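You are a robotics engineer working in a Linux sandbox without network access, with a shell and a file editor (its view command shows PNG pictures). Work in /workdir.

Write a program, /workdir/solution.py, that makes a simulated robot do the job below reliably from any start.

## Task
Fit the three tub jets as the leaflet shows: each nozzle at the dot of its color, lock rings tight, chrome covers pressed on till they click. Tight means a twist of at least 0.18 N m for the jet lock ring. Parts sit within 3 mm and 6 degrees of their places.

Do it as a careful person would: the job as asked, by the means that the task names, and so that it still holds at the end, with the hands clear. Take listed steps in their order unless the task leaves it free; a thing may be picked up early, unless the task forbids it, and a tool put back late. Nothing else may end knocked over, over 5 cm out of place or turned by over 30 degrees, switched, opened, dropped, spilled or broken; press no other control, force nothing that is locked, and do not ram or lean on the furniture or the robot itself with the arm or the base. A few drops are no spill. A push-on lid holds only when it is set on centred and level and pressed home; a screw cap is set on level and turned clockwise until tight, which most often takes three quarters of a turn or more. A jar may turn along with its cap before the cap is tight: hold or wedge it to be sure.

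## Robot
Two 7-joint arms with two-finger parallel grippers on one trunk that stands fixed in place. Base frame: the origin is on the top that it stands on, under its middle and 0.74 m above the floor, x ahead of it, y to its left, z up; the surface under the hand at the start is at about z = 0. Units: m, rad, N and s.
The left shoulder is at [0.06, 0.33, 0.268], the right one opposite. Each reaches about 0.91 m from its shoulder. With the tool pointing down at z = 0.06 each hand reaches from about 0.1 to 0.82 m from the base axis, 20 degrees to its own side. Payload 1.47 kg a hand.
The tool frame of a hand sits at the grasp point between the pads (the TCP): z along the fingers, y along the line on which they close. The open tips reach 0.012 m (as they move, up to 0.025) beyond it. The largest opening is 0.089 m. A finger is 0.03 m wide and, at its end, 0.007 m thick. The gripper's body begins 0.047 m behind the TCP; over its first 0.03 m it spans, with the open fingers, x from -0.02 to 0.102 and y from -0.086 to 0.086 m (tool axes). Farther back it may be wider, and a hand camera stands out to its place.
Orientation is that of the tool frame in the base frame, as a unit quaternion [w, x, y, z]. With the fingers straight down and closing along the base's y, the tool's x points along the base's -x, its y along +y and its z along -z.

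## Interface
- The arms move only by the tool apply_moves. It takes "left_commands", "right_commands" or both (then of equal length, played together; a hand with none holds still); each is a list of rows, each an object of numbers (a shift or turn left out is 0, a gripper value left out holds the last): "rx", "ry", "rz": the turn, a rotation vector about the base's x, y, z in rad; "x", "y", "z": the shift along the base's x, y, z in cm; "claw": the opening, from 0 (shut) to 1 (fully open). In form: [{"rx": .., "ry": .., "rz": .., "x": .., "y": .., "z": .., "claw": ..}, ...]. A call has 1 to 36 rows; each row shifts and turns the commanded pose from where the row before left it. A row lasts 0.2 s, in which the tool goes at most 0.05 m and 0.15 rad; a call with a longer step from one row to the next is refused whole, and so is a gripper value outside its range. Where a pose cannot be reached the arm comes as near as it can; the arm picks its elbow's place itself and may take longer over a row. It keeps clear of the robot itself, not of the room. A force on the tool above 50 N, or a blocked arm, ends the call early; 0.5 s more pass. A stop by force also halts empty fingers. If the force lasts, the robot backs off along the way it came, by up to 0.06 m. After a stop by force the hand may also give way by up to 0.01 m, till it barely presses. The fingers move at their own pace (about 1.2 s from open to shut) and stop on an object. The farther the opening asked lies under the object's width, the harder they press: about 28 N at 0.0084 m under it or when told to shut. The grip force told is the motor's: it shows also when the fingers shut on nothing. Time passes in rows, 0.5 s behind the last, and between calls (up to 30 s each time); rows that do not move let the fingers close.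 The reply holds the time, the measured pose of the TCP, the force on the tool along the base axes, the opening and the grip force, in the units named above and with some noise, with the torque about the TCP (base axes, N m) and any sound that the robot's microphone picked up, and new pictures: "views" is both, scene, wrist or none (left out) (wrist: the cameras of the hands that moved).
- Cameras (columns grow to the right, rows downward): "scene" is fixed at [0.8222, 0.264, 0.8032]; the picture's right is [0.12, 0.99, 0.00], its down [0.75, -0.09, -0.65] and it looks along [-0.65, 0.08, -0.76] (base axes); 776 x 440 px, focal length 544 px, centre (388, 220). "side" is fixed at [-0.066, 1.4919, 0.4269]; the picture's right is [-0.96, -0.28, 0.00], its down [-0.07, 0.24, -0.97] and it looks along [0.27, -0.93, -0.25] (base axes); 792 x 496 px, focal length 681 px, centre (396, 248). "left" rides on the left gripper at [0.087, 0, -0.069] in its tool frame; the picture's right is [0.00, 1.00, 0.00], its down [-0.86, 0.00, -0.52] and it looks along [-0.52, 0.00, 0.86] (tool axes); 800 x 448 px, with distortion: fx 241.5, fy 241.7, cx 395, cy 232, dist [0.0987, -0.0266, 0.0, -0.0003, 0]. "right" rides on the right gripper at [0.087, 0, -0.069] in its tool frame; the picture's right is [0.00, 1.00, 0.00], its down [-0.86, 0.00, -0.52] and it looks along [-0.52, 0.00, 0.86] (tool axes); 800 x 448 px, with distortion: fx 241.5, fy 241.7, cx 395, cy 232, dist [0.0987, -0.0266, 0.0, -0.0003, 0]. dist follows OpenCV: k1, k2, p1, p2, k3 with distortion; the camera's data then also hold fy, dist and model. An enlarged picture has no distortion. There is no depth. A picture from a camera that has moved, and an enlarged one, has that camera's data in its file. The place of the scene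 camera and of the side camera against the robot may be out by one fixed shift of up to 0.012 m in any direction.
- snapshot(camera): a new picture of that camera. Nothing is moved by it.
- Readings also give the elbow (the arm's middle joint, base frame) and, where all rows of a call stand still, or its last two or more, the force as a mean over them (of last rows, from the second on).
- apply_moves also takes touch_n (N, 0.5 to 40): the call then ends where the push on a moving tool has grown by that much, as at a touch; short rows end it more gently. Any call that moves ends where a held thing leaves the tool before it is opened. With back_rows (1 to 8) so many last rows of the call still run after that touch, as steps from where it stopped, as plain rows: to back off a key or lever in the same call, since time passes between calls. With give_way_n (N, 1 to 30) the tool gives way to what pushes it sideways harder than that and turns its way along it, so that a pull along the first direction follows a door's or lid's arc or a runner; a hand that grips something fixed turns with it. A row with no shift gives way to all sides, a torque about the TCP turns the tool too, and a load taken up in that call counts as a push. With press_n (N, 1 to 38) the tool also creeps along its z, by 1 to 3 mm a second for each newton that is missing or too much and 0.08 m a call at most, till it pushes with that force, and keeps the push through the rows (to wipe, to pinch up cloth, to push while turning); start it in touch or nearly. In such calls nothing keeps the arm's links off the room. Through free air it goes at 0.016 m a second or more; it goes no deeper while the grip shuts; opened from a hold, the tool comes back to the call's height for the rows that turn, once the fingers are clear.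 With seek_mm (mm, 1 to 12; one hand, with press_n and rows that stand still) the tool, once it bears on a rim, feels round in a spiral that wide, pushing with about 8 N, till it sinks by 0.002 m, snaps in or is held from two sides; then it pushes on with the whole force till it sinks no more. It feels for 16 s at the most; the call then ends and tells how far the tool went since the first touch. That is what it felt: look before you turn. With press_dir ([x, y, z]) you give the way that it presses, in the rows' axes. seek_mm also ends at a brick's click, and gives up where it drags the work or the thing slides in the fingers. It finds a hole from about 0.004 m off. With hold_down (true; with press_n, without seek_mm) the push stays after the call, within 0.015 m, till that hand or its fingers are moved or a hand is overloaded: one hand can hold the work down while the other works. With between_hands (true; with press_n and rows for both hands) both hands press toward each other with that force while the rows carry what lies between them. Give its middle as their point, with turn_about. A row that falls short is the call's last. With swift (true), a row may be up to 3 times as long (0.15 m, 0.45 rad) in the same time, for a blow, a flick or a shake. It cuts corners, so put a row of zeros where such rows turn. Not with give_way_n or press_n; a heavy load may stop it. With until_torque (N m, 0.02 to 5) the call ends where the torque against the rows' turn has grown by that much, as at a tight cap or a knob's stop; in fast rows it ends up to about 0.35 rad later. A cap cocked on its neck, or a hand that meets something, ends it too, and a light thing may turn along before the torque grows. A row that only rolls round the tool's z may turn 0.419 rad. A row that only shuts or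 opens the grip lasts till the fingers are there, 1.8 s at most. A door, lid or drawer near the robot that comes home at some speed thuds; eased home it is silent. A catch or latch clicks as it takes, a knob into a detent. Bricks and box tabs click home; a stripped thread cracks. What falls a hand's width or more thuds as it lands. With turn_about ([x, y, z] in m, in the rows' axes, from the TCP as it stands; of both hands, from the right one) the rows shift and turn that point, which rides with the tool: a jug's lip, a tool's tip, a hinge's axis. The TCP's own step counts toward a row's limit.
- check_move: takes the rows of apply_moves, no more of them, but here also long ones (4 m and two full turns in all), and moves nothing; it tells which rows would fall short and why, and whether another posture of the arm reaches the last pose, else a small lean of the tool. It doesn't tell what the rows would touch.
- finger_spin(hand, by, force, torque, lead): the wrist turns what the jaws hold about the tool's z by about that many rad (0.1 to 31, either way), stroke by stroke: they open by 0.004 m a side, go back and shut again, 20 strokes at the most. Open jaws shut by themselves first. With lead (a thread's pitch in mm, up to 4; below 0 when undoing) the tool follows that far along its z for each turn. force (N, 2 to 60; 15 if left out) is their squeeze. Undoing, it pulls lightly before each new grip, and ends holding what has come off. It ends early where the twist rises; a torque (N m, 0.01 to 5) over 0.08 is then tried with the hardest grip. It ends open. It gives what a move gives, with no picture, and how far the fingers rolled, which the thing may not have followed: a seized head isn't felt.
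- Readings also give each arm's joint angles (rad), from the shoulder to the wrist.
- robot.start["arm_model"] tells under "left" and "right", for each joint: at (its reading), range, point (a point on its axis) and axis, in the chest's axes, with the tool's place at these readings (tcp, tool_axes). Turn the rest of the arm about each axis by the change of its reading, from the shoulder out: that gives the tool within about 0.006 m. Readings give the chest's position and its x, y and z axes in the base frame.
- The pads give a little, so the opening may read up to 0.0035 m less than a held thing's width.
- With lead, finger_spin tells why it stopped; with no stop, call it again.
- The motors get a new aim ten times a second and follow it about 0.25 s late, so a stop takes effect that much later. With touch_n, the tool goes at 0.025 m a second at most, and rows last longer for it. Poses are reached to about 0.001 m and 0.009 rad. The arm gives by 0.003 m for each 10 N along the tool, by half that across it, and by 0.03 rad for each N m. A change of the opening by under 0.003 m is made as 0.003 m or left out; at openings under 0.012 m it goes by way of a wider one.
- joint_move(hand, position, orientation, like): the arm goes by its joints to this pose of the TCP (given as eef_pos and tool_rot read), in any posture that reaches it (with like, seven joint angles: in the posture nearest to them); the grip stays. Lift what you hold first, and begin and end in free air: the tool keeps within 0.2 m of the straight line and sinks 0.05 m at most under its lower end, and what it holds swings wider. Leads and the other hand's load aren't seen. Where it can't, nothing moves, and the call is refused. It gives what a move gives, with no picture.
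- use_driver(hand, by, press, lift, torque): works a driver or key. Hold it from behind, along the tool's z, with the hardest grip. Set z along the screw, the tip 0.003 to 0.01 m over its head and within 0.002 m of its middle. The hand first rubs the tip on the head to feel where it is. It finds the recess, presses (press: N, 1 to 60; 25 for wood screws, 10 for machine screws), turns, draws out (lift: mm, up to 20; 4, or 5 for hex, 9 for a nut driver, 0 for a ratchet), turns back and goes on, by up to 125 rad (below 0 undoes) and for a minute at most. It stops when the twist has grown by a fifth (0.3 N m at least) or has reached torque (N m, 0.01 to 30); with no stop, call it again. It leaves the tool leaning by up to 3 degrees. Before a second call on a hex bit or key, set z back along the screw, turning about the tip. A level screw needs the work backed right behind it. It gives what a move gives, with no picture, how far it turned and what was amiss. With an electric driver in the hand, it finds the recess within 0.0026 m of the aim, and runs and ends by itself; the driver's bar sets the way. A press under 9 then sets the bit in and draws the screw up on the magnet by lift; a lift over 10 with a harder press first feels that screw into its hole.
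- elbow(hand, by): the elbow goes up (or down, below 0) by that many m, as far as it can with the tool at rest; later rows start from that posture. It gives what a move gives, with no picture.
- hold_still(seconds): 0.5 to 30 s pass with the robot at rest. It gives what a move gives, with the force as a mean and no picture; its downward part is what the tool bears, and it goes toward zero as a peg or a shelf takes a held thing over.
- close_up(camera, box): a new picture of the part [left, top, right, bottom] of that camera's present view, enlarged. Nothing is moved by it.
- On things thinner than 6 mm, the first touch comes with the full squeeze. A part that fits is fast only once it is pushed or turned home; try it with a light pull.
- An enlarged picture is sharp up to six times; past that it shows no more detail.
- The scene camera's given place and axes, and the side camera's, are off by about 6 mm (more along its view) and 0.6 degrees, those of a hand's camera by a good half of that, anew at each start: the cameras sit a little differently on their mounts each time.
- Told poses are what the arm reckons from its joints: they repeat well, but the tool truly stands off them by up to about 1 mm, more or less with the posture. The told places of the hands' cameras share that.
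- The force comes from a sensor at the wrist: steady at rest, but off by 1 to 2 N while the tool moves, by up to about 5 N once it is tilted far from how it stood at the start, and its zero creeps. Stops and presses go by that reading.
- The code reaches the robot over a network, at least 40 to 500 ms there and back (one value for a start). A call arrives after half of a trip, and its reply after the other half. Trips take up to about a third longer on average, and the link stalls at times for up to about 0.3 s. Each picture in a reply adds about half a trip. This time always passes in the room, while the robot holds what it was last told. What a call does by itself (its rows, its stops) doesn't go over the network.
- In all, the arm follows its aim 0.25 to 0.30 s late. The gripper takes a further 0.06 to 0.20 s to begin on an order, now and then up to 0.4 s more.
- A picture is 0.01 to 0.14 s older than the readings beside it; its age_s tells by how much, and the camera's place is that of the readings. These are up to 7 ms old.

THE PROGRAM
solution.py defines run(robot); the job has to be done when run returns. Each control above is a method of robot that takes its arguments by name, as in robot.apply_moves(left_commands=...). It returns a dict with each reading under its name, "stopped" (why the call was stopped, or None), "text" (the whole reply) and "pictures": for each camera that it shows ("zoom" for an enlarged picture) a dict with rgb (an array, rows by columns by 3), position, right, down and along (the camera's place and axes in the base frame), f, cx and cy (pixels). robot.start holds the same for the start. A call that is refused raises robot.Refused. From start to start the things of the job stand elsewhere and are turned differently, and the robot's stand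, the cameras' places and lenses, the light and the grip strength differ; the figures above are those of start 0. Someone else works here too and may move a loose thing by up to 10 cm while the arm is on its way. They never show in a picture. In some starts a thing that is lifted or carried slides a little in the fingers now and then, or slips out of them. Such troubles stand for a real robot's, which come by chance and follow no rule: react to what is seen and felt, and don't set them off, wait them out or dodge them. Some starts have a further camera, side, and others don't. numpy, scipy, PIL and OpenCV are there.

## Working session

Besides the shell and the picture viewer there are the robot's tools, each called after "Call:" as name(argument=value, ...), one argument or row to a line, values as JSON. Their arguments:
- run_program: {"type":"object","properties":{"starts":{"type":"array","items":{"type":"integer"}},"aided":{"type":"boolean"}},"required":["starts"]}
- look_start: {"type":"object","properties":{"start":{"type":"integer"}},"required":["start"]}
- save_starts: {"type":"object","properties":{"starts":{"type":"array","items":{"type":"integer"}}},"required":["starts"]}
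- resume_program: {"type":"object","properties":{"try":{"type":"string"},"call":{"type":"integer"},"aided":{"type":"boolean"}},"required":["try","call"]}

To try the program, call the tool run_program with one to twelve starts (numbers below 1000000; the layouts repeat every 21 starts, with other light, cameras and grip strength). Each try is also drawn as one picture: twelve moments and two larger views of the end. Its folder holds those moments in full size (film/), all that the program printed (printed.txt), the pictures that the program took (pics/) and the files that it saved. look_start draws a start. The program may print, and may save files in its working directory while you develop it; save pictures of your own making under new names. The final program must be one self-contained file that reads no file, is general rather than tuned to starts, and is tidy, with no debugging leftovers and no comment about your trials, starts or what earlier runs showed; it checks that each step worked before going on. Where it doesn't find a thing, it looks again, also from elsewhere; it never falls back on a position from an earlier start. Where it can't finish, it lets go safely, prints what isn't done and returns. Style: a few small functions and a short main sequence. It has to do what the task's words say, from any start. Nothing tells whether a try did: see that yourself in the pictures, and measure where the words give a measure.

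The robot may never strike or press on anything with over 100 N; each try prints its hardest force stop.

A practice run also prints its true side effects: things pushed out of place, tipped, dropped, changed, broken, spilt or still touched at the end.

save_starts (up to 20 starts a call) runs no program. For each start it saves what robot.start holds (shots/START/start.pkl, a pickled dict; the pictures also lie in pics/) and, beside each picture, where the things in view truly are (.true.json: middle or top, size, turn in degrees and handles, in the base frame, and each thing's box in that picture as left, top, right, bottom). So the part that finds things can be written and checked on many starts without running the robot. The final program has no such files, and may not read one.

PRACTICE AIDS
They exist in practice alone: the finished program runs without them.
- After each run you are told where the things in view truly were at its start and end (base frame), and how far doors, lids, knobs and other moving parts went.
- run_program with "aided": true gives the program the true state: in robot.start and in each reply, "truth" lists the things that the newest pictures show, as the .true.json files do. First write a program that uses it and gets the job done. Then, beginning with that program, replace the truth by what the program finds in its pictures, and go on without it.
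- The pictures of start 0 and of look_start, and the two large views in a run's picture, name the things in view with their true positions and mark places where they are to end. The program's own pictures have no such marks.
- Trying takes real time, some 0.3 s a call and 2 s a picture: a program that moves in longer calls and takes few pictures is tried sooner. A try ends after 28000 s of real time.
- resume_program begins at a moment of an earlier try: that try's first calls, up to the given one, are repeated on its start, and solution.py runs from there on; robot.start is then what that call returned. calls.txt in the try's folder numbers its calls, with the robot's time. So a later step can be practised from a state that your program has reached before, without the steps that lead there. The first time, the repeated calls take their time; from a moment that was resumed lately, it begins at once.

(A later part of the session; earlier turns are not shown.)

```bash
cd /workdir; wc -l src/*; cat src/0_head.py src/2_hand.py
```

```text
   79 src/0_head.py
  173 src/1_vision.py
  140 src/2_hand.py
  177 src/3_room.py
  118 src/4_pick.py
  183 src/5_fit.py
  870 total
"""Fits three tub jets: nozzles, then gaskets, then lock rings, then chrome covers."""
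from collections import namedtuple
from dataclasses import dataclass, replace
from itertools import permutations

import cv2
import numpy as np
from scipy.optimize import least_squares
from scipy.spatial.transform import Rotation

MM = 0.001
FLAT, UP = np.eye(3)[:2], np.eye(3)[2]


class Shape:
    """A turned part: outer and inner profile as (height, radius) corners in mm, and the score that proves it."""

    def __init__(self, name, sure, outer, inner=()):
        self.name, self.sure = name, sure
        self.outer = np.array(outer) * MM
        self.inner = np.array(inner).reshape(-1, 2) * MM
        self.height, self.radius = self.outer.max(axis=0)

    def contains(self, height, radius):
        wall = np.interp(height, *self.outer.T, left=0, right=0)
        hole = np.interp(height, *self.inner.T) if len(self.inner) else -1
        return (radius < wall - 0.1 * MM) & (radius > hole + 0.1 * MM)


NOZZLE = Shape("nozzle", 0.36, [(1.5, 13.85), (29.2, 13.85), (30.2, 13), (30.2, 8.75), (54.2, 8.75), (55.7, 7.6)])
GASKET = Shape("gasket", 0.46, [(0.9, 24.35), (4.8, 24.35)], [(0.9, 18.25), (4.8, 18.25)])
RING = Shape("lock ring", 0.52, [(0, 23.2), (14.6, 23.2)], [(0, 18), (10, 18), (10, 9.7), (14.6, 9.7)])
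COVER = Shape("cover", 0.33, [(0, 27.95), (21.8, 27.95), (26.9, 20.55)],
              [(0, 25), (22.5, 25), (22.5, 10.95), (26.9, 10.95)])
STEM = Shape("stem", 0.34, [(0, 8.75), (24, 8.75), (25.5, 7.6)])
SOCKET = Shape("socket", 0.4, [(0, 14.4)])
DOT = Shape("dot", 0.5, [(0, 5)])

# Heights above the table: of the kit's surfaces, and of each part's foot once it is home.
BOARD, BAR, PANEL, JET_TOP = 7 * MM, 14 * MM, 57 * MM, 95 * MM
HOME = {SOCKET: 69 * MM, NOZZLE: 39 * MM, STEM: 69.5 * MM, GASKET: PANEL, RING: 61.5 * MM, COVER: 57.5 * MM}
PERCH = {NOZZLE: 4 * MM, GASKET: 15 * MM, RING: 10 * MM, COVER: 7 * MM}    # how far above its home it may be let go
PITCH = 0.1                      # from socket to socket
PANEL_HALF = (0.058, 0.162)      # across and along the row of sockets
LEAFLET = (0.248, 0.22, 0.48)    # how far beyond the sockets it stands, its half width, its lean

# How a part is held: the opening to come with, the one to ask for, its width, where the tips end on it,
# and the opening with which the tips press on its top.
Grip = namedtuple("Grip", "open shut width edge press")
GRIP = {NOZZLE: Grip(0.036, 0.0, 0.018, 33 * MM, 0.0), GASKET: Grip(0.058, 0.034, 0.034, 0.5 * MM, 0.04),
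        RING: Grip(0.058, 0.0, 0.046, 2.5 * MM, 0.024), COVER: Grip(0.069, 0.0, 0.057, 3 * MM, 0.024)}
WIDEST, FINGER = 0.089, 0.015    # the largest opening, half a finger's width
HEADINGS, LEANS = np.arange(36) * np.pi / 18, (0, -0.3, 0.3)
SLANT, SPARE = np.pi / 4, 3 * MM  # the lean that rights a lying nozzle, and the room to leave for it
PARKED = np.array([0.3, -0.3, 0.36])  # where the right hand waits
ABOVE_JETS, TRAVEL = 0.135, 0.19  # heights at which the empty hand, and any load too, pass over everything


def unit(vector):
    return vector / np.linalg.norm(vector, axis=-1, keepdims=True)


def level(angle):
    """The level unit vector with this bearing."""
    return np.array([np.cos(angle), np.sin(angle), 0.0])


def bearing(vector):
    return np.arctan2(vector[1], vector[0])


def wrap(angle):
    return (angle + np.pi) % (2 * np.pi) - np.pi


def gap(a, b):
    """The distance between two places as seen from above."""
    return np.hypot(a[0] - b[0], a[1] - b[1])


# ---------------------------------------------------------------- moving

def tool_axes(heading, lean):
    """Fingers down with the camera toward the heading, then leant about the closing line."""
    front = level(heading)
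    return Rotation.from_matrix(np.column_stack([front, np.cross(front, UP), -UP])) * Rotation.from_rotvec([0, lean, 0])


def tip_reach(opening):
    """How far the fingertips reach beyond the TCP."""
    return np.sqrt(0.055 ** 2 - (opening / 2 - 0.009) ** 2) - 0.030


def row(shift, turn=(0, 0, 0)):
    return dict(zip(("x", "y", "z", "rx", "ry", "rz"), map(float, [*(100 * np.asarray(shift)), *turn])))


STILL = row(np.zeros(3))


class Hand:
    """The left hand; place, heading and lean are the pose that it is commanded to."""

    def __init__(self, robot):
        self.robot, self.reading, self.mount, self.heard = robot, robot.start, np.zeros(6), ""
        self.base = np.array(robot.start["arm_model"]["left"]["point"][0]) * [1, 1, 0]
        self.adopt_pose()
        self.lens = robot.start["pictures"]["left"]
        seen = View(self.lens, self.mount)
        self.eye = self.axes.inv().apply(seen.place - self.place)
        self.eye_axes = self.axes.inv() * Rotation.from_matrix(seen.axes)

    @property
    def tcp(self):
        return np.array(self.reading["left_eef_pos"])

    @property
    def opening(self):
        return self.reading["left_grip_width"]

    def adopt_pose(self):
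        """Go on from the measured pose."""
        self.place = self.tcp
        self.axes = Rotation.from_quat(np.roll(self.reading["left_tool_rot"], -1))
        _, closing, fingers = self.axes.as_matrix().T
        self.heading = bearing(closing) + np.pi / 2
        self.lean = np.arctan2(fingers @ level(self.heading), -fingers[2])

    def path(self, place, heading, lean, step, twist=0.14):
        """Rows that lead to a pose in an arc round the arm's base, the wrist turning the way it can."""
        def polar(place, heading, lean):
            around = bearing(place - self.base)
            return np.array([gap(place, self.base), around, place[2], wrap(heading - around), lean])

        start, end = polar(self.place, self.heading, self.lean), polar(place, heading, lean)
        wrist = self.reading["left_joint angles"][6]
        start[3] = wrist + wrap(start[3] - wrist)
        change = end - start
        length = np.linalg.norm(change[:3] * [1, max(start[0], end[0]), 1])
        count = int(max(length / step, np.hypot(change[1] + change[3], change[4]) / twist)) + 1
        rows, last, last_axes = [], self.place, self.axes
        for radius, around, height, wrist, tilt in np.linspace(start, end, count + 1)[1:]:
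            spot, axes = self.base + radius * level(around) + height * UP, tool_axes(around + wrist, tilt)
            rows.append(row(spot - last, (axes * last_axes.inv()).as_rotvec()))
            last, last_axes = spot, axes
        return rows

    def send(self, rows, **options):
        """Play rows; why they were stopped, if they were."""
        self.reading = self.robot.apply_moves(left_commands=list(rows), **options)
        self.heard += self.reading.get("heard") or ""
        return self.reading["stopped"] or ""

    def move(self, place, heading=None, lean=None, step=40 * MM, opening=None, **options):
        """Go to a pose; False if the hand was stopped or fell short."""
        heading, lean = self.heading if heading is None else heading, self.lean if lean is None else lean
        for _ in range(2):
            rows = self.path(place, heading, lean, step) + [STILL]
            if opening is not None:
                rows[0]["claw"] = opening / WIDEST
            for part in np.array_split(rows, len(rows) // 37 + 1):
                if stopped := self.send(part, **options):
                    break
            miss = self.tcp - place
            if stopped or np.linalg.norm(miss) > 6 * MM:
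                self.adopt_pose()
                if "left the tool" in stopped:
                    continue
                return False
            self.place = self.tcp - np.clip(0.7 * miss, -0.4 * MM, 0.4 * MM)
            self.heading, self.lean, self.axes = heading, lean, tool_axes(heading, lean)
            if np.linalg.norm(miss) < 1.5 * MM:
                return True
        return False

    def rise(self, height=TRAVEL):
        """Go straight up to this height, if below it."""
        return self.place[2] > height - 2 * MM or self.move(np.append(self.place[:2], height))

    def reaches(self, place, heading, lean):
        """Whether the arm can come down to this pose from the travel height."""
        rows = self.path(np.append(place[:2], TRAVEL), heading, lean, step=60 * MM, twist=0.4)
        rows += [row((place[2] - TRAVEL) / 8 * UP)] * 8
        return "every row is in reach" in self.robot.check_move(left_commands=rows)["text"]

    def cramp(self, place, heading, lean):
        """How much nearer the shoulder, or farther behind it, this pose puts the wrist than the arm likes."""
        fingers = tool_axes(heading, lean).apply(UP)
        wrist = place - 0.247 * fingers - self.base - 0.268 * UP
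        span = np.hypot(np.linalg.norm(np.cross(wrist, fingers)) - 0.077, wrist @ fingers)
        return max(0.134 - span, -wrist[0], 0)

    def grip(self, opening):
        self.send([{"claw": opening / WIDEST}])

    def holds(self, shape):
        """Whether the fingers press on something as wide as this part; a doubtful reading is taken again."""
        for _ in range(3):
            if self.opening > GRIP[shape].width - 4 * MM and self.reading["left_finger_force"] > 0.9:
                return True
            self.send([STILL])
        return False

    def bear_down(self, force, **options):
        """Press down with this force for a moment."""
        self.send([STILL] * 9, press_n=force, press_dir=[0, 0, -1], **options)
        self.adopt_pose()

    def look(self, spot, half):
        """An enlarged picture that reaches half above and below the spot."""
        local = self.eye_axes.inv().apply(self.axes.inv().apply(spot - self.place) - self.eye)
        lens, size = self.lens, np.array(self.lens["rgb"].shape[1::-1])
        ray = local[:2] / local[2]
        ray *= np.polyval([*lens["dist"][1::-1], 1], ray @ ray)
        extent = min(lens["f"] * half / local[2] / size[1], 0.5) * size
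        middle = np.clip(ray * lens["f"] + [lens["cx"], lens["cy"]], extent, size - extent)
        box = [int(edge) for edge in (*(middle - extent), *(middle + extent))]
        return View(self.robot.close_up(camera="left", box=box)["pictures"]["zoom"], self.mount)
```

```bash
cd /workdir; cat src/5_fit.py
```

```text
# ---------------------------------------------------------------- fitting

def over(hand, jet, height, turn=0.8, lean=0.0, back=0.0):
    """Bring the TCP over a socket, or so far short of it, with the wrist so far turned."""
    heading = bearing(jet.foot - hand.base) + turn
    spot, clear = jet.foot * [1, 1, 0] - back * level(heading), max(height, ABOVE_JETS)
    return (hand.rise(clear) and hand.move(spot + clear * UP, heading, lean)
            and (height == clear or hand.move(spot + height * UP)))


def hover(hand, room, colour, height, lean):
    """Carry the held part to just short of its socket and see where that is now; None if it isn't found."""
    for turn in (0.8, -0.8, 0):
        jet = room.jets[colour]
        if not over(hand, jet, height, turn, lean, back=0.04):
            return None
        seen = spot_near(hand.look(jet.middle, 0.045), jet)
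        if seen.certainty > 1:
            jet.foot = seen.foot
            return jet
        if turn < 0:
            room.find_panel()
    return None


def in_hand(hand, held, usual):
    """From the TCP to the foot of the held part, which may have slid down or, less likely, sideways."""
    across, closing, _ = hand.axes.as_matrix().T
    guess = Thing(held.shape, hand.tcp + usual, UP)
    view, shifts = hand.look(guess.middle, 0.04), [closing * 1.5 * MM, UP * 8 * MM]
    sunk = fit(view, guess, [across * 0.5 * MM, *shifts])
    askew = fit(view, guess, [across * 7 * MM, *shifts], closing * 0.1)
    seen = askew if askew.score > sunk.score + 0.12 else sunk
    return seen.foot - hand.tcp if seen.score > 0.25 else usual


def set_on(hand, room, colour, held, lean):
    """Lower the held part into or onto its socket; True if it got as far down as it goes unfastened."""
    shape = held.shape
    for _ in range(3):
        height = JET_TOP + 0.02 + grip_place(held, 0, lean)[2] - held.foot[2]
        jet = hand.holds(shape) and hover(hand, room, colour, height, lean)
        if not (jet and hand.holds(shape)):
            return False
        usual = held.foot - grip_place(held, hand.heading, lean)
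        if shape is GASKET:
            hand.move(jet.foot * [1, 1, 0] - usual + (JET_TOP + 0.02) * UP)
            hand.move(hand.place - 0.03 * UP, step=4 * MM, touch_n=3)
            hand.grip(GRIP[GASKET].shut)
            if not hand.holds(GASKET):
                return False
        offset = in_hand(hand, held, usual)
        hand.move(np.append(jet.foot[:2] - offset[:2], hand.place[2]))
        for _ in range(3):
            hand.move(np.append(hand.place[:2], HOME[shape] - 3 * MM - offset[2]), step=3 * MM, touch_n=3)
            hand.bear_down(15 if shape is GASKET else 6, give_way_n=1.5)
            if hand.tcp[2] + offset[2] < HOME[shape] + PERCH[shape]:
                return True
    return False


def press(hand, jet, shape, force=4, turn=0.8):
    """Press on a part's top with the fingertips; how far above its home they came to rest."""
    opening = GRIP[shape].press
    home = HOME[shape] + shape.height + tip_reach(opening)
    hand.rise(ABOVE_JETS)
    hand.grip(opening)
    if over(hand, jet, home + 0.02, turn):
        hand.move(np.append(jet.foot[:2], home - 0.016), step=2 * MM, touch_n=force)
    return hand.tcp[2] - home


def surround(hand, jet, tips, opening, turn=0.8):
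    """Lower the open fingers on both sides of what sits on a socket, till their tips are at this height."""
    hand.rise(ABOVE_JETS)
    hand.grip(opening)
    place = np.append(jet.foot[:2], tips + tip_reach(0.046))
    return over(hand, jet, place[2] + 0.025, turn) and hand.move(place, step=4 * MM, touch_n=5)


def centre(hand, jet, shape, tips):
    """Close the fingers from two sides on a part that hangs askew, which shifts it onto the socket's axis."""
    for turn in (0.8, -0.8):
        if surround(hand, jet, tips, 2 * shape.radius + 0.024, turn):
            hand.grip(2 * shape.radius)
            hand.grip(GRIP[shape].open)


def seat_nozzle(hand, jet, height):
    jet.shape, jet.foot = STEM, np.append(jet.foot[:2], HOME[STEM])
    return height < 2 * MM or press(hand, jet, NOZZLE, 15) < 2 * MM


def seat_gasket(hand, jet, height):
    for force in (20, 30, 30, 40):
        if height > 12 * MM or force > 20:
            centre(hand, jet, GASKET, PANEL + 2 * MM)
        heights = [press(hand, jet, GASKET, force, turn) for turn in (0.8, -0.8)]
        if max(np.abs(heights)) < 2.2 * MM:
            return True
    return False


def screw_ring(hand, jet, height):
    for _ in range(4):
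        tight = False
        if surround(hand, jet, HOME[RING] + np.clip(height, 0, 9 * MM) + 5 * MM, GRIP[RING].open):
            hand.reading = hand.robot.finger_spin(hand="left", by=28, force=20, torque=0.25, lead=2)
            hand.adopt_pose()
            tight = "torque asked" in (hand.reading["stopped"] or "")
        height = press(hand, jet, RING)
        if tight and abs(height) < 2.2 * MM:
            return True
    return False


def click_cover(hand, jet, height):
    for force, turn in ((20, -0.8), (30, 0.8), (38, 0), (38, -0.8)):
        hand.bear_down(force)
        height = press(hand, jet, COVER, turn=turn)
        if hand.heard.rfind("snap") > hand.heard.rfind("pop") and abs(height) < 2.2 * MM:
            return True
    return False


def mount(hand, room, colour, shape, fasten):
    """Fetch one part, put it on its socket, feel that it is there, and fasten it."""
    for _ in range(4):
        picked = pick(hand, room, shape, colour)
        if not picked:
            break
        held, heading, lean = picked
        hand.heard = ""
        if not set_on(hand, room, colour, held, lean) and hand.holds(shape):
            put_down(hand, room, held, heading, lean)
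            continue
        hand.grip(GRIP[shape].open)
        if shape is NOZZLE:
            room.vacant.append(held.foot)
        height = press(hand, room.jets[colour], shape)
        if height > -2 * MM:
            return fasten(hand, room.jets[colour], height)
        room.scan(room.overview(room.panel_frame()[0]), shape)
    return False


def survey(hand, room):
    """Find the panel, calibrate the camera on a socket and measure the panel again; the jets' colours in turn."""
    if room.find_panel() and any(calibrate(hand, socket) for socket in room.sockets_by_ease()) and room.find_panel():
        nozzles = {colour: room.find(NOZZLE, colour) for colour in room.jets}
        return sorted(nozzles, key=lambda colour: not (nozzles[colour] and nozzles[colour].upright))
    print("The panel's sockets were not found.")
    return []


def let_go(hand):
    """Set down whatever the hand holds, right below it."""
    hand.adopt_pose()
    if hand.holds(NOZZLE):
        hand.move(np.append(hand.place[:2], 0.03), step=4 * MM, touch_n=3)
        hand.grip(min(hand.opening + 0.016, WIDEST))


def run(robot):
    steps = {NOZZLE: seat_nozzle, GASKET: seat_gasket, RING: screw_ring, COVER: click_cover}
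    due = {colour: list(steps) for colour in ("blue", "yellow", "grey")}
    hand = Hand(robot)
    room = Room(hand)
    try:
        robot.apply_moves(right_commands=[row((PARKED - robot.start["right_eef_pos"]) / 20)] * 20)
        colours = survey(hand, room)
        for shape, fasten in steps.items():
            for colour in colours:
                if due[colour][0] is shape and mount(hand, room, colour, shape, fasten):
                    due[colour].remove(shape)
    except robot.Refused as refusal:
        print(f"The robot refused a call: {refusal}")
        let_go(hand)
    hand.rise(0.25)
    for colour, shapes in due.items():
        if shapes:
            print(f"Not done on the {colour} jet: {', '.join(shape.name for shape in shapes)}.")
```

```bash
cd /workdir; cat src/1_vision.py src/3_room.py
```

```text
# ---------------------------------------------------------------- seeing

@dataclass(eq=False)
class Thing:
    """A part with the middle of its foot, its axis and how well the picture bore that out."""
    shape: Shape
    foot: np.ndarray
    axis: np.ndarray
    score: float = 0.0
    colour: str = None
    bar: float = None

    def at(self, height):
        return self.foot + height * self.axis

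    @property
    def middle(self):
        return self.at(self.shape.height / 2)

    @property
    def upright(self):
        return self.axis[2] > 0.9

    @property
    def on_panel(self):
        return self.foot[2] > PANEL - 15 * MM

    @property
    def certainty(self):
        return self.score / self.shape.sure

    @property
    def extent(self):
        """How far it reaches from its middle, sideways and upward."""
        half, radius = self.shape.height / 2, self.shape.radius
        return (radius, half) if abs(self.axis[2]) > 0.7 else (np.hypot(radius, half), radius)


class View:
    """A picture of the hand camera, with the camera's pose corrected by its mounting error."""

    def __init__(self, picture, mount):
        self.picture, self.rgb = picture, picture["rgb"]
        told = Rotation.from_matrix(np.column_stack([picture[k] for k in ("right", "down", "along")]))
        self.place = picture["position"] + told.apply(mount[:3])
        self.axes = (told * Rotation.from_rotvec(mount[3:])).as_matrix()
        self.focal, self.centre = picture["f"], np.array([picture["cx"], picture["cy"]])
        self.fields = {}

    def project(self, points):
        local = (points - self.place) @ self.axes
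        return local[..., :2] / local[..., 2:] * self.focal + self.centre

    def on_plane(self, pixel, height):
        ray = self.axes @ np.append((pixel - self.centre) / self.focal, 1)
        return self.place + ray * (height - self.place[2]) / ray[2]

    def shows(self, points):
        pixels = self.project(points)
        ahead = (points - self.place) @ self.axes[:, 2] > 0
        return ahead & np.all((pixels > 0) & (pixels < self.rgb.shape[1::-1]), axis=-1)

    def colours(self, points):
        pixels = self.project(points).astype(np.float32)[None]
        return cv2.remap(self.rgb, pixels, None, cv2.INTER_LINEAR)[0].astype(float)

    def edges(self, blur):
        """Edge directions as doubled angles, faint and strong edges alike, spread by blur pixels."""
        if not self.fields:
            tone = cv2.GaussianBlur(np.sqrt(self.rgb.astype(np.float32) + 8), (0, 0), 1)
            gx, gy = (cv2.Sobel(tone, -1, *order, scale=1 / 8) for order in ((1, 0), (0, 1)))
            field = np.dstack([(gx * gx - gy * gy).mean(2), (2 * gx * gy).mean(2)])
            power = np.linalg.norm(field, axis=2) + 1e-9
            ridge = cv2.morphologyEx(np.sqrt(power), cv2.MORPH_TOPHAT, np.ones((7, 7))) ** 2
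            scale = cv2.dilate(ridge, np.ones((5, 5))) + 0.005 + 12 * np.median(ridge)
            self.fields[0] = field * (ridge / scale / power)[..., None]
        sigma = 2 ** (round(2 * np.log2(max(blur, 0.5))) / 2)
        if sigma not in self.fields:
            self.fields[sigma] = cv2.GaussianBlur(self.fields[0], (0, 0), sigma) * np.float32(np.hypot(1, sigma / 0.8))
        return self.fields[sigma]

    def match(self, points, tangents, blur):
        """How well each set of outline points lies on the picture's edges, about 0 to 1."""
        usual = points[len(points) // 2]
        along = self.project(usual + MM * tangents) - self.project(usual)
        angle = 2 * np.arctan2(along[:, 1], along[:, 0])
        scale = self.focal / ((usual.mean(0) - self.place) @ self.axes[:, 2])
        found = cv2.remap(self.edges(blur * scale), self.project(points).astype(np.float32), None, cv2.INTER_LINEAR)
        return -(found[..., 0] @ np.cos(angle) + found[..., 1] @ np.sin(angle)) / len(angle)


def outline(shape, axis, eye, spacing):
    """The points and directions of the edges that an eye sees; all places are from the part's foot."""
    aside = eye - axis * (eye @ axis)
    front = unit(aside + 1e-6)
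    side = np.cross(axis, front)
    spots = []
    for height, radius in np.vstack([shape.outer, shape.inner]):
        turn = np.linspace(0, 2 * np.pi, int(2 * np.pi * radius / spacing), endpoint=False)
        spots += [(height, radius, angle, 0) for angle in turn]
    for (low, radius), (high, other) in zip(shape.outer, shape.outer[1:]):
        if radius == other < np.linalg.norm(aside):
            flank = np.arccos(radius / np.linalg.norm(aside))
            spots += [(h, radius, a, 1) for h in np.arange(low, high, spacing)[1:] for a in (flank, -flank)]
    height, radius, angle, straight = np.array(spots).T[..., None]
    points = height * axis + radius * (np.cos(angle) * front + np.sin(angle) * side)
    tangents = np.where(straight, axis, np.cos(angle) * side - np.sin(angle) * front)
    sight = points[:, None] + unit(eye - points)[:, None] * np.geomspace(0.5 * MM, 60 * MM, 20)[:, None]
    up = sight @ axis
    hidden = shape.contains(up, np.linalg.norm(sight - up[..., None] * axis, axis=2)).any(1)
    return points[~hidden], tangents[~hidden]


def fit(view, guess, shifts, turns=()):
    """Lay a part's outline on the picture; shifts and turns are vectors as long as the guess may be off."""
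    shifts, turns = np.reshape(shifts, (-1, 3)), np.reshape(turns, (-1, 3))
    shape, half = guess.shape, guess.shape.height / 2
    mean, spread = np.zeros(len(shifts) + len(turns)), np.eye(len(shifts) + len(turns)) * 0.36
    middle, axis = guess.middle, guess.axis
    random = np.random.default_rng(0)
    for blur in np.geomspace(np.linalg.norm(shifts, axis=1).max() / 6, 0.1 * MM, 10):
        points, tangents = outline(shape, axis, view.place - middle + half * axis, 3 * MM)
        points -= half * axis
        steps = np.clip(random.multivariate_normal(mean, spread, 250), -1.2, 1.2) - mean
        moved = middle + (steps[:, :len(shifts)] @ shifts)[:, None] + points
        if len(turns):
            moved += np.cross((steps[:, len(shifts):] @ turns)[:, None], points)
        best = steps[np.argsort(view.match(moved, tangents, blur))[-20:]]
        mean += best.mean(0)
        spread = 0.2 * spread + np.atleast_2d(np.cov(best.T))
        middle = guess.middle + mean[:len(shifts)] @ shifts
        axis = Rotation.from_rotvec(mean[len(shifts):] @ turns).apply(guess.axis)
    foot = middle - half * axis
    points, tangents = outline(shape, axis, view.place - foot, 2 * MM)
    return replace(guess, foot=foot, axis=axis, score=view.match(foot + points[None], tangents, 0.15 * MM)[0])


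def search(view, shape, axis, height, middle, reach, step=2 * MM):
    """The best places for a part with this axis and its foot at this height, in a square round middle."""
    side = 25
    grid = (np.indices((side, side, 1)).reshape(3, -1).T - [side // 2, side // 2, 0]) * step
    span = np.arange(-np.ceil(reach / side / step - 0.5), reach / side / step + 0.5) * side * step
    found = []
    for foot in (np.array([middle[0] + x, middle[1] + y, height]) for x in span for y in span):
        if view.shows(foot + grid[::side + 1]).any():
            points, tangents = outline(shape, axis, view.place - foot, 6 * MM)
            scores = view.match(foot + grid[:, None] + points, tangents, 0.4 * step)
            found.append(Thing(shape, foot + grid[scores.argmax()], axis, scores.max()))
    return sorted(found, key=lambda thing: -thing.score)


def spot_near(view, thing, depth=0.0):
    """An upright thing found anew within a few centimetres, and so far off along the line of sight."""
    guesses = search(view, thing.shape, UP, thing.foot[2], thing.foot, 0.025, MM)[:3]
    fits = [fit(view, guess, [*FLAT * 2 * MM, unit(view.place - guess.foot) * depth]) for guess in guesses]
    return max(fits, key=lambda seen: seen.score, default=replace(thing, score=0))


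def circle(middle, radius):
    return middle + radius * np.array([level(angle) for angle in HEADINGS])


def colour_at(view, points):
    red, _, blue = np.median(view.colours(points), axis=0) + 5
    return "blue" if blue > 1.5 * red else "yellow" if blue < 0.64 * red else "grey"


def bar_under(view, gasket):
    """The bearing of the wooden bar that shows through a gasket."""
    red, _, blue = view.colours(circle(gasket.foot, 12 * MM)).T
    return np.angle((red - blue) @ np.exp(2j * HEADINGS)) / 2


# ---------------------------------------------------------------- what is where

def hand_points(opening):
    """Points on the hand's surface in the tool frame: fingers, links, housing, camera and motor box."""
    tip, inner = tip_reach(opening), opening / 2
    finger = [(0, 0), (0, 0.007), (0.012, 0.012), (0.025, 0.012), (0.038, 0.012), (0.046, 0.021), (0.061, 0.034)]
    points = [(x, inner + out, tip - back) for back, out in finger for x in (-FINGER, 0, FINGER)]
    points += [(x, inner + 0.042, z) for x in (-0.02, 0.02) for z in (-0.05, -0.08)]
    points += [(x, y, z) for x, z in ((0.104, -0.047), (0.112, -0.08), (0.07, -0.06), (-0.066, -0.07), (-0.066, -0.11))
               for y in (0, 0.024)]
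    return np.vstack([points, np.array(points) * [1, -1, 1]])


def rests(shape, sought):
    """The ways a part can lie, as its axis and the height of its foot; the one sought may also have fallen."""
    ways = [(UP, BAR if shape is GASKET else BOARD)]
    if shape is sought:
        ways += [(UP, PANEL)]
        if shape is GASKET:
            ways += [(UP, BOARD)]
        if shape is NOZZLE:
            ways += [(level(angle), BOARD + shape.radius) for angle in np.arange(24) * np.pi / 12]
    return ways


class Room:
    """The sockets by colour, each as the topmost thing that marks it, and the loose parts."""

    def __init__(self, hand):
        self.hand, self.jets, self.leaflet = hand, {}, None
        self.things, self.vacant, self.misses, self.last_seen = [], [], [], {}

    def panel_frame(self):
        """The panel's middle, and the level directions across it (away from the arm) and along it."""
        feet = np.array([jet.foot for jet in self.jets.values()]) * [1, 1, 0]
        middle = feet.mean(0)
        along = np.linalg.svd(feet - middle)[2][0]
        across = np.cross(along, UP)
        return middle, np.array([across * np.sign(across @ (middle - self.hand.base)), along])

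    def beyond_panel(self, points):
        middle, axes = self.panel_frame()
        return (abs((points - middle) @ axes.T) - PANEL_HALF).max(axis=-1)

    def before_leaflet(self, points):
        (middle, axes), (distance, half, lean) = self.leaflet, LEAFLET
        across, along = np.moveaxis((points - middle) @ axes.T, -1, 0)
        return np.maximum((distance - across) * np.cos(lean) + points[..., 2] * np.sin(lean), abs(along) - half)

    def clearance(self, place, heading, lean, opening, apart_from):
        """The least distance between the hand at this pose and all that stands around."""
        points = place + tool_axes(heading, lean).apply(hand_points(opening))
        posts = [(jet.foot, COVER.radius, JET_TOP) for jet in self.jets.values()]
        posts += [(thing.middle, thing.extent[0], thing.middle[2] + thing.extent[1])
                  for thing in self.things if thing is not apart_from]
        distances = [np.maximum(gap(points.T, spot) - radius, points[:, 2] - top) for spot, radius, top in posts]
        if not apart_from.on_panel:
            distances.append(np.maximum(self.beyond_panel(points), points[:, 2] - PANEL))
        return np.min([*distances, self.before_leaflet(points)])

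    def overview(self, spot, height=0.28):
        """A wide picture from above the spot; to see far out, the hand leans rather than reaches."""
        hand = self.hand
        distance, heading = gap(spot, hand.base), bearing(spot - hand.base)
        above = hand.base + np.clip(distance - 0.02, 0.18, 0.5) * level(heading) + height * UP
        hand.rise()
        hand.move(above, heading, 0.4 if distance > 0.58 else 0.0)
        return hand.look(spot * [1, 1, 0], height / 2)

    def tour(self, near):
        """Overviews that cover the table in front of the arm, beginning at this place."""
        stops = [self.hand.base + distance * level(angle) for distance in (0.2, 0.34, 0.48, 0.62)
                 for angle in np.arange(-1.15, 1.9, 0.25 / distance)]
        return map(self.overview, [near, *sorted(stops, key=lambda stop: gap(stop, near))])

    def sockets_in(self, view):
        """The three sockets in a row, by the colour of the dot beside each; empty if they don't all show."""
        found = []
        for shape in {jet.shape for jet in self.jets.values()} or {SOCKET}:
            guesses = search(view, shape, UP, HOME[shape], view.place, 0.35)[:9]
            found += [seen for guess in guesses if (seen := fit(view, guess, FLAT * 2 * MM)).certainty > 1]
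        for trio in permutations(sorted(found, key=lambda thing: -thing.certainty), 3):
            first, middle, last = (jet.foot for jet in trio)
            if abs(gap(first, last) - 2 * PITCH) < 12 * MM and gap(middle, (first + last) / 2) < 3 * MM:
                jets = {}
                for jet in trio:
                    dots = search(view, DOT, UP, PANEL, jet.foot, 0.055, MM)
                    for dot in [d for d in dots if d.certainty > 1 and 0.03 < gap(d.foot, jet.foot) < 0.058][:1]:
                        jets[colour_at(view, dot.foot[None])] = replace(jet, foot=np.append(jet.foot[:2], HOME[jet.shape]))
                if len(jets) == 3:
                    return jets
        return {}

    def find_panel(self):
        for view in self.tour(self.hand.base + 0.21 * level(0)):
            if jets := self.sockets_in(view):
                self.jets = jets
                self.leaflet = self.leaflet or self.panel_frame()
                return True
        return False

    def sockets_by_ease(self):
        return sorted(self.jets.values(), key=lambda jet: abs(gap(jet.foot, self.hand.base) - 0.22))

    def in_sight(self, view, thing):
        """Whether a loose part could lie there and show in full."""
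        if thing.on_panel:
            return self.beyond_panel(thing.foot) < 0 and all(gap(thing.foot, j.foot) > 0.03 for j in self.jets.values())
        through = view.on_plane(view.project(thing.middle), PANEL)
        rim = circle(thing.middle, thing.shape.radius)
        return self.beyond_panel(through) > 0 and self.before_leaflet(thing.foot) > 0 and view.shows(rim).all()

    def scan(self, view, sought):
        """Note the loose parts that a picture shows."""
        guesses = [guess for shape in GRIP for axis, height in rests(shape, sought)
                   for guess in search(view, shape, axis, height, view.place, 0.35, (2 if axis[2] else 3) * MM)[:8]]
        found = []
        for guess in sorted(guesses, key=lambda guess: -guess.certainty)[:60]:
            if guess.certainty > 0.7 and self.in_sight(view, guess) and not beside(guess, found):
                thing = examine(view, guess, 2 * MM)
                found += [thing] if thing.certainty > 1 else []
        self.things = found + [old for old in self.things if not beside(old, found)]

    def tried(self, thing):
        """The headings and leans with which taking a part from this place has failed."""
        return [pose for missed, *pose in self.misses if beside(thing, [missed])]

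    def known(self, shape, colour):
        alike = [thing for thing in self.things
                 if thing.shape is shape and thing.colour in (None, colour) and len(self.tried(thing)) < 4]
        return max(alike, key=lambda thing: (thing.upright, -gap(thing.foot, self.jets[colour].foot)), default=None)

    def find(self, shape, colour):
        """A loose part of this shape for this jet; where none is known, look round for one."""
        views = self.tour(self.last_seen.get(shape, self.jets[colour].foot))
        while not self.known(shape, colour) and (view := next(views, None)):
            self.scan(view, shape)
        return self.known(shape, colour)


def beside(thing, others):
    """Whether one of the others is so near that it must be the same part."""
    return any(gap(thing.middle, other.middle) < 0.026 for other in others)


def examine(view, guess, slack):
    """Fit a loose part, and read a nozzle's colour or the bar that a gasket lies on."""
    shifts = [*FLAT * slack, unit(view.place - guess.middle) * 10 * MM]
    thing = fit(view, guess, shifts, [] if abs(guess.axis[2]) > 0.7 else UP * 0.15)
    if thing.shape is NOZZLE:
        thing.colour = colour_at(view, circle(thing.at(25 * MM), 11.5 * MM))
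    if thing.shape is GASKET:
        thing.bar = bar_under(view, thing) if abs(thing.foot[2] - BAR) < 3.5 * MM else None
    return thing


def calibrate(hand, socket):
    """Find how the camera sits on the hand, from one socket seen at several headings and heights."""
    out, pictures = bearing(socket.foot - hand.base), []
    for turn, ahead, height in ((0, 0.03, 0.22), (1.6, -0.04, 0.2), (1.6, 0, 0.125), (0, 0, 0.125), (-1.6, 0, 0.125),
                                (-1.6, -0.04, 0.2)):
        hand.move(socket.foot * [1, 1, 0] + ahead * level(out + turn) + height * UP, out + turn, 0)
        pictures.append(hand.look(socket.foot, 0.045).picture)

    def misfit(unknown, sights):
        mount, place = unknown[:6], unknown[6:]
        misses = [View(picture, mount).on_plane(pixel, HOME[SOCKET])[:2] - place for picture, pixel in sights]
        return np.append(np.ravel(misses) / (0.2 * MM), mount / (5 * MM))

    for depth in (10 * MM, 2 * MM):
        views = [View(picture, hand.mount) for picture in pictures]
        sights = [(view.picture, view.project(seen.foot)) for view in views
                  if (seen := spot_near(view, socket, depth)).certainty > 1]
        best = least_squares(misfit, [*hand.mount, *socket.foot[:2]], x_scale=MM, loss="soft_l1", args=[sights])
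        hand.mount = best.x[:6]
    return len(sights) >= 5 and abs(best.fun[:-6]).max() < 4
```

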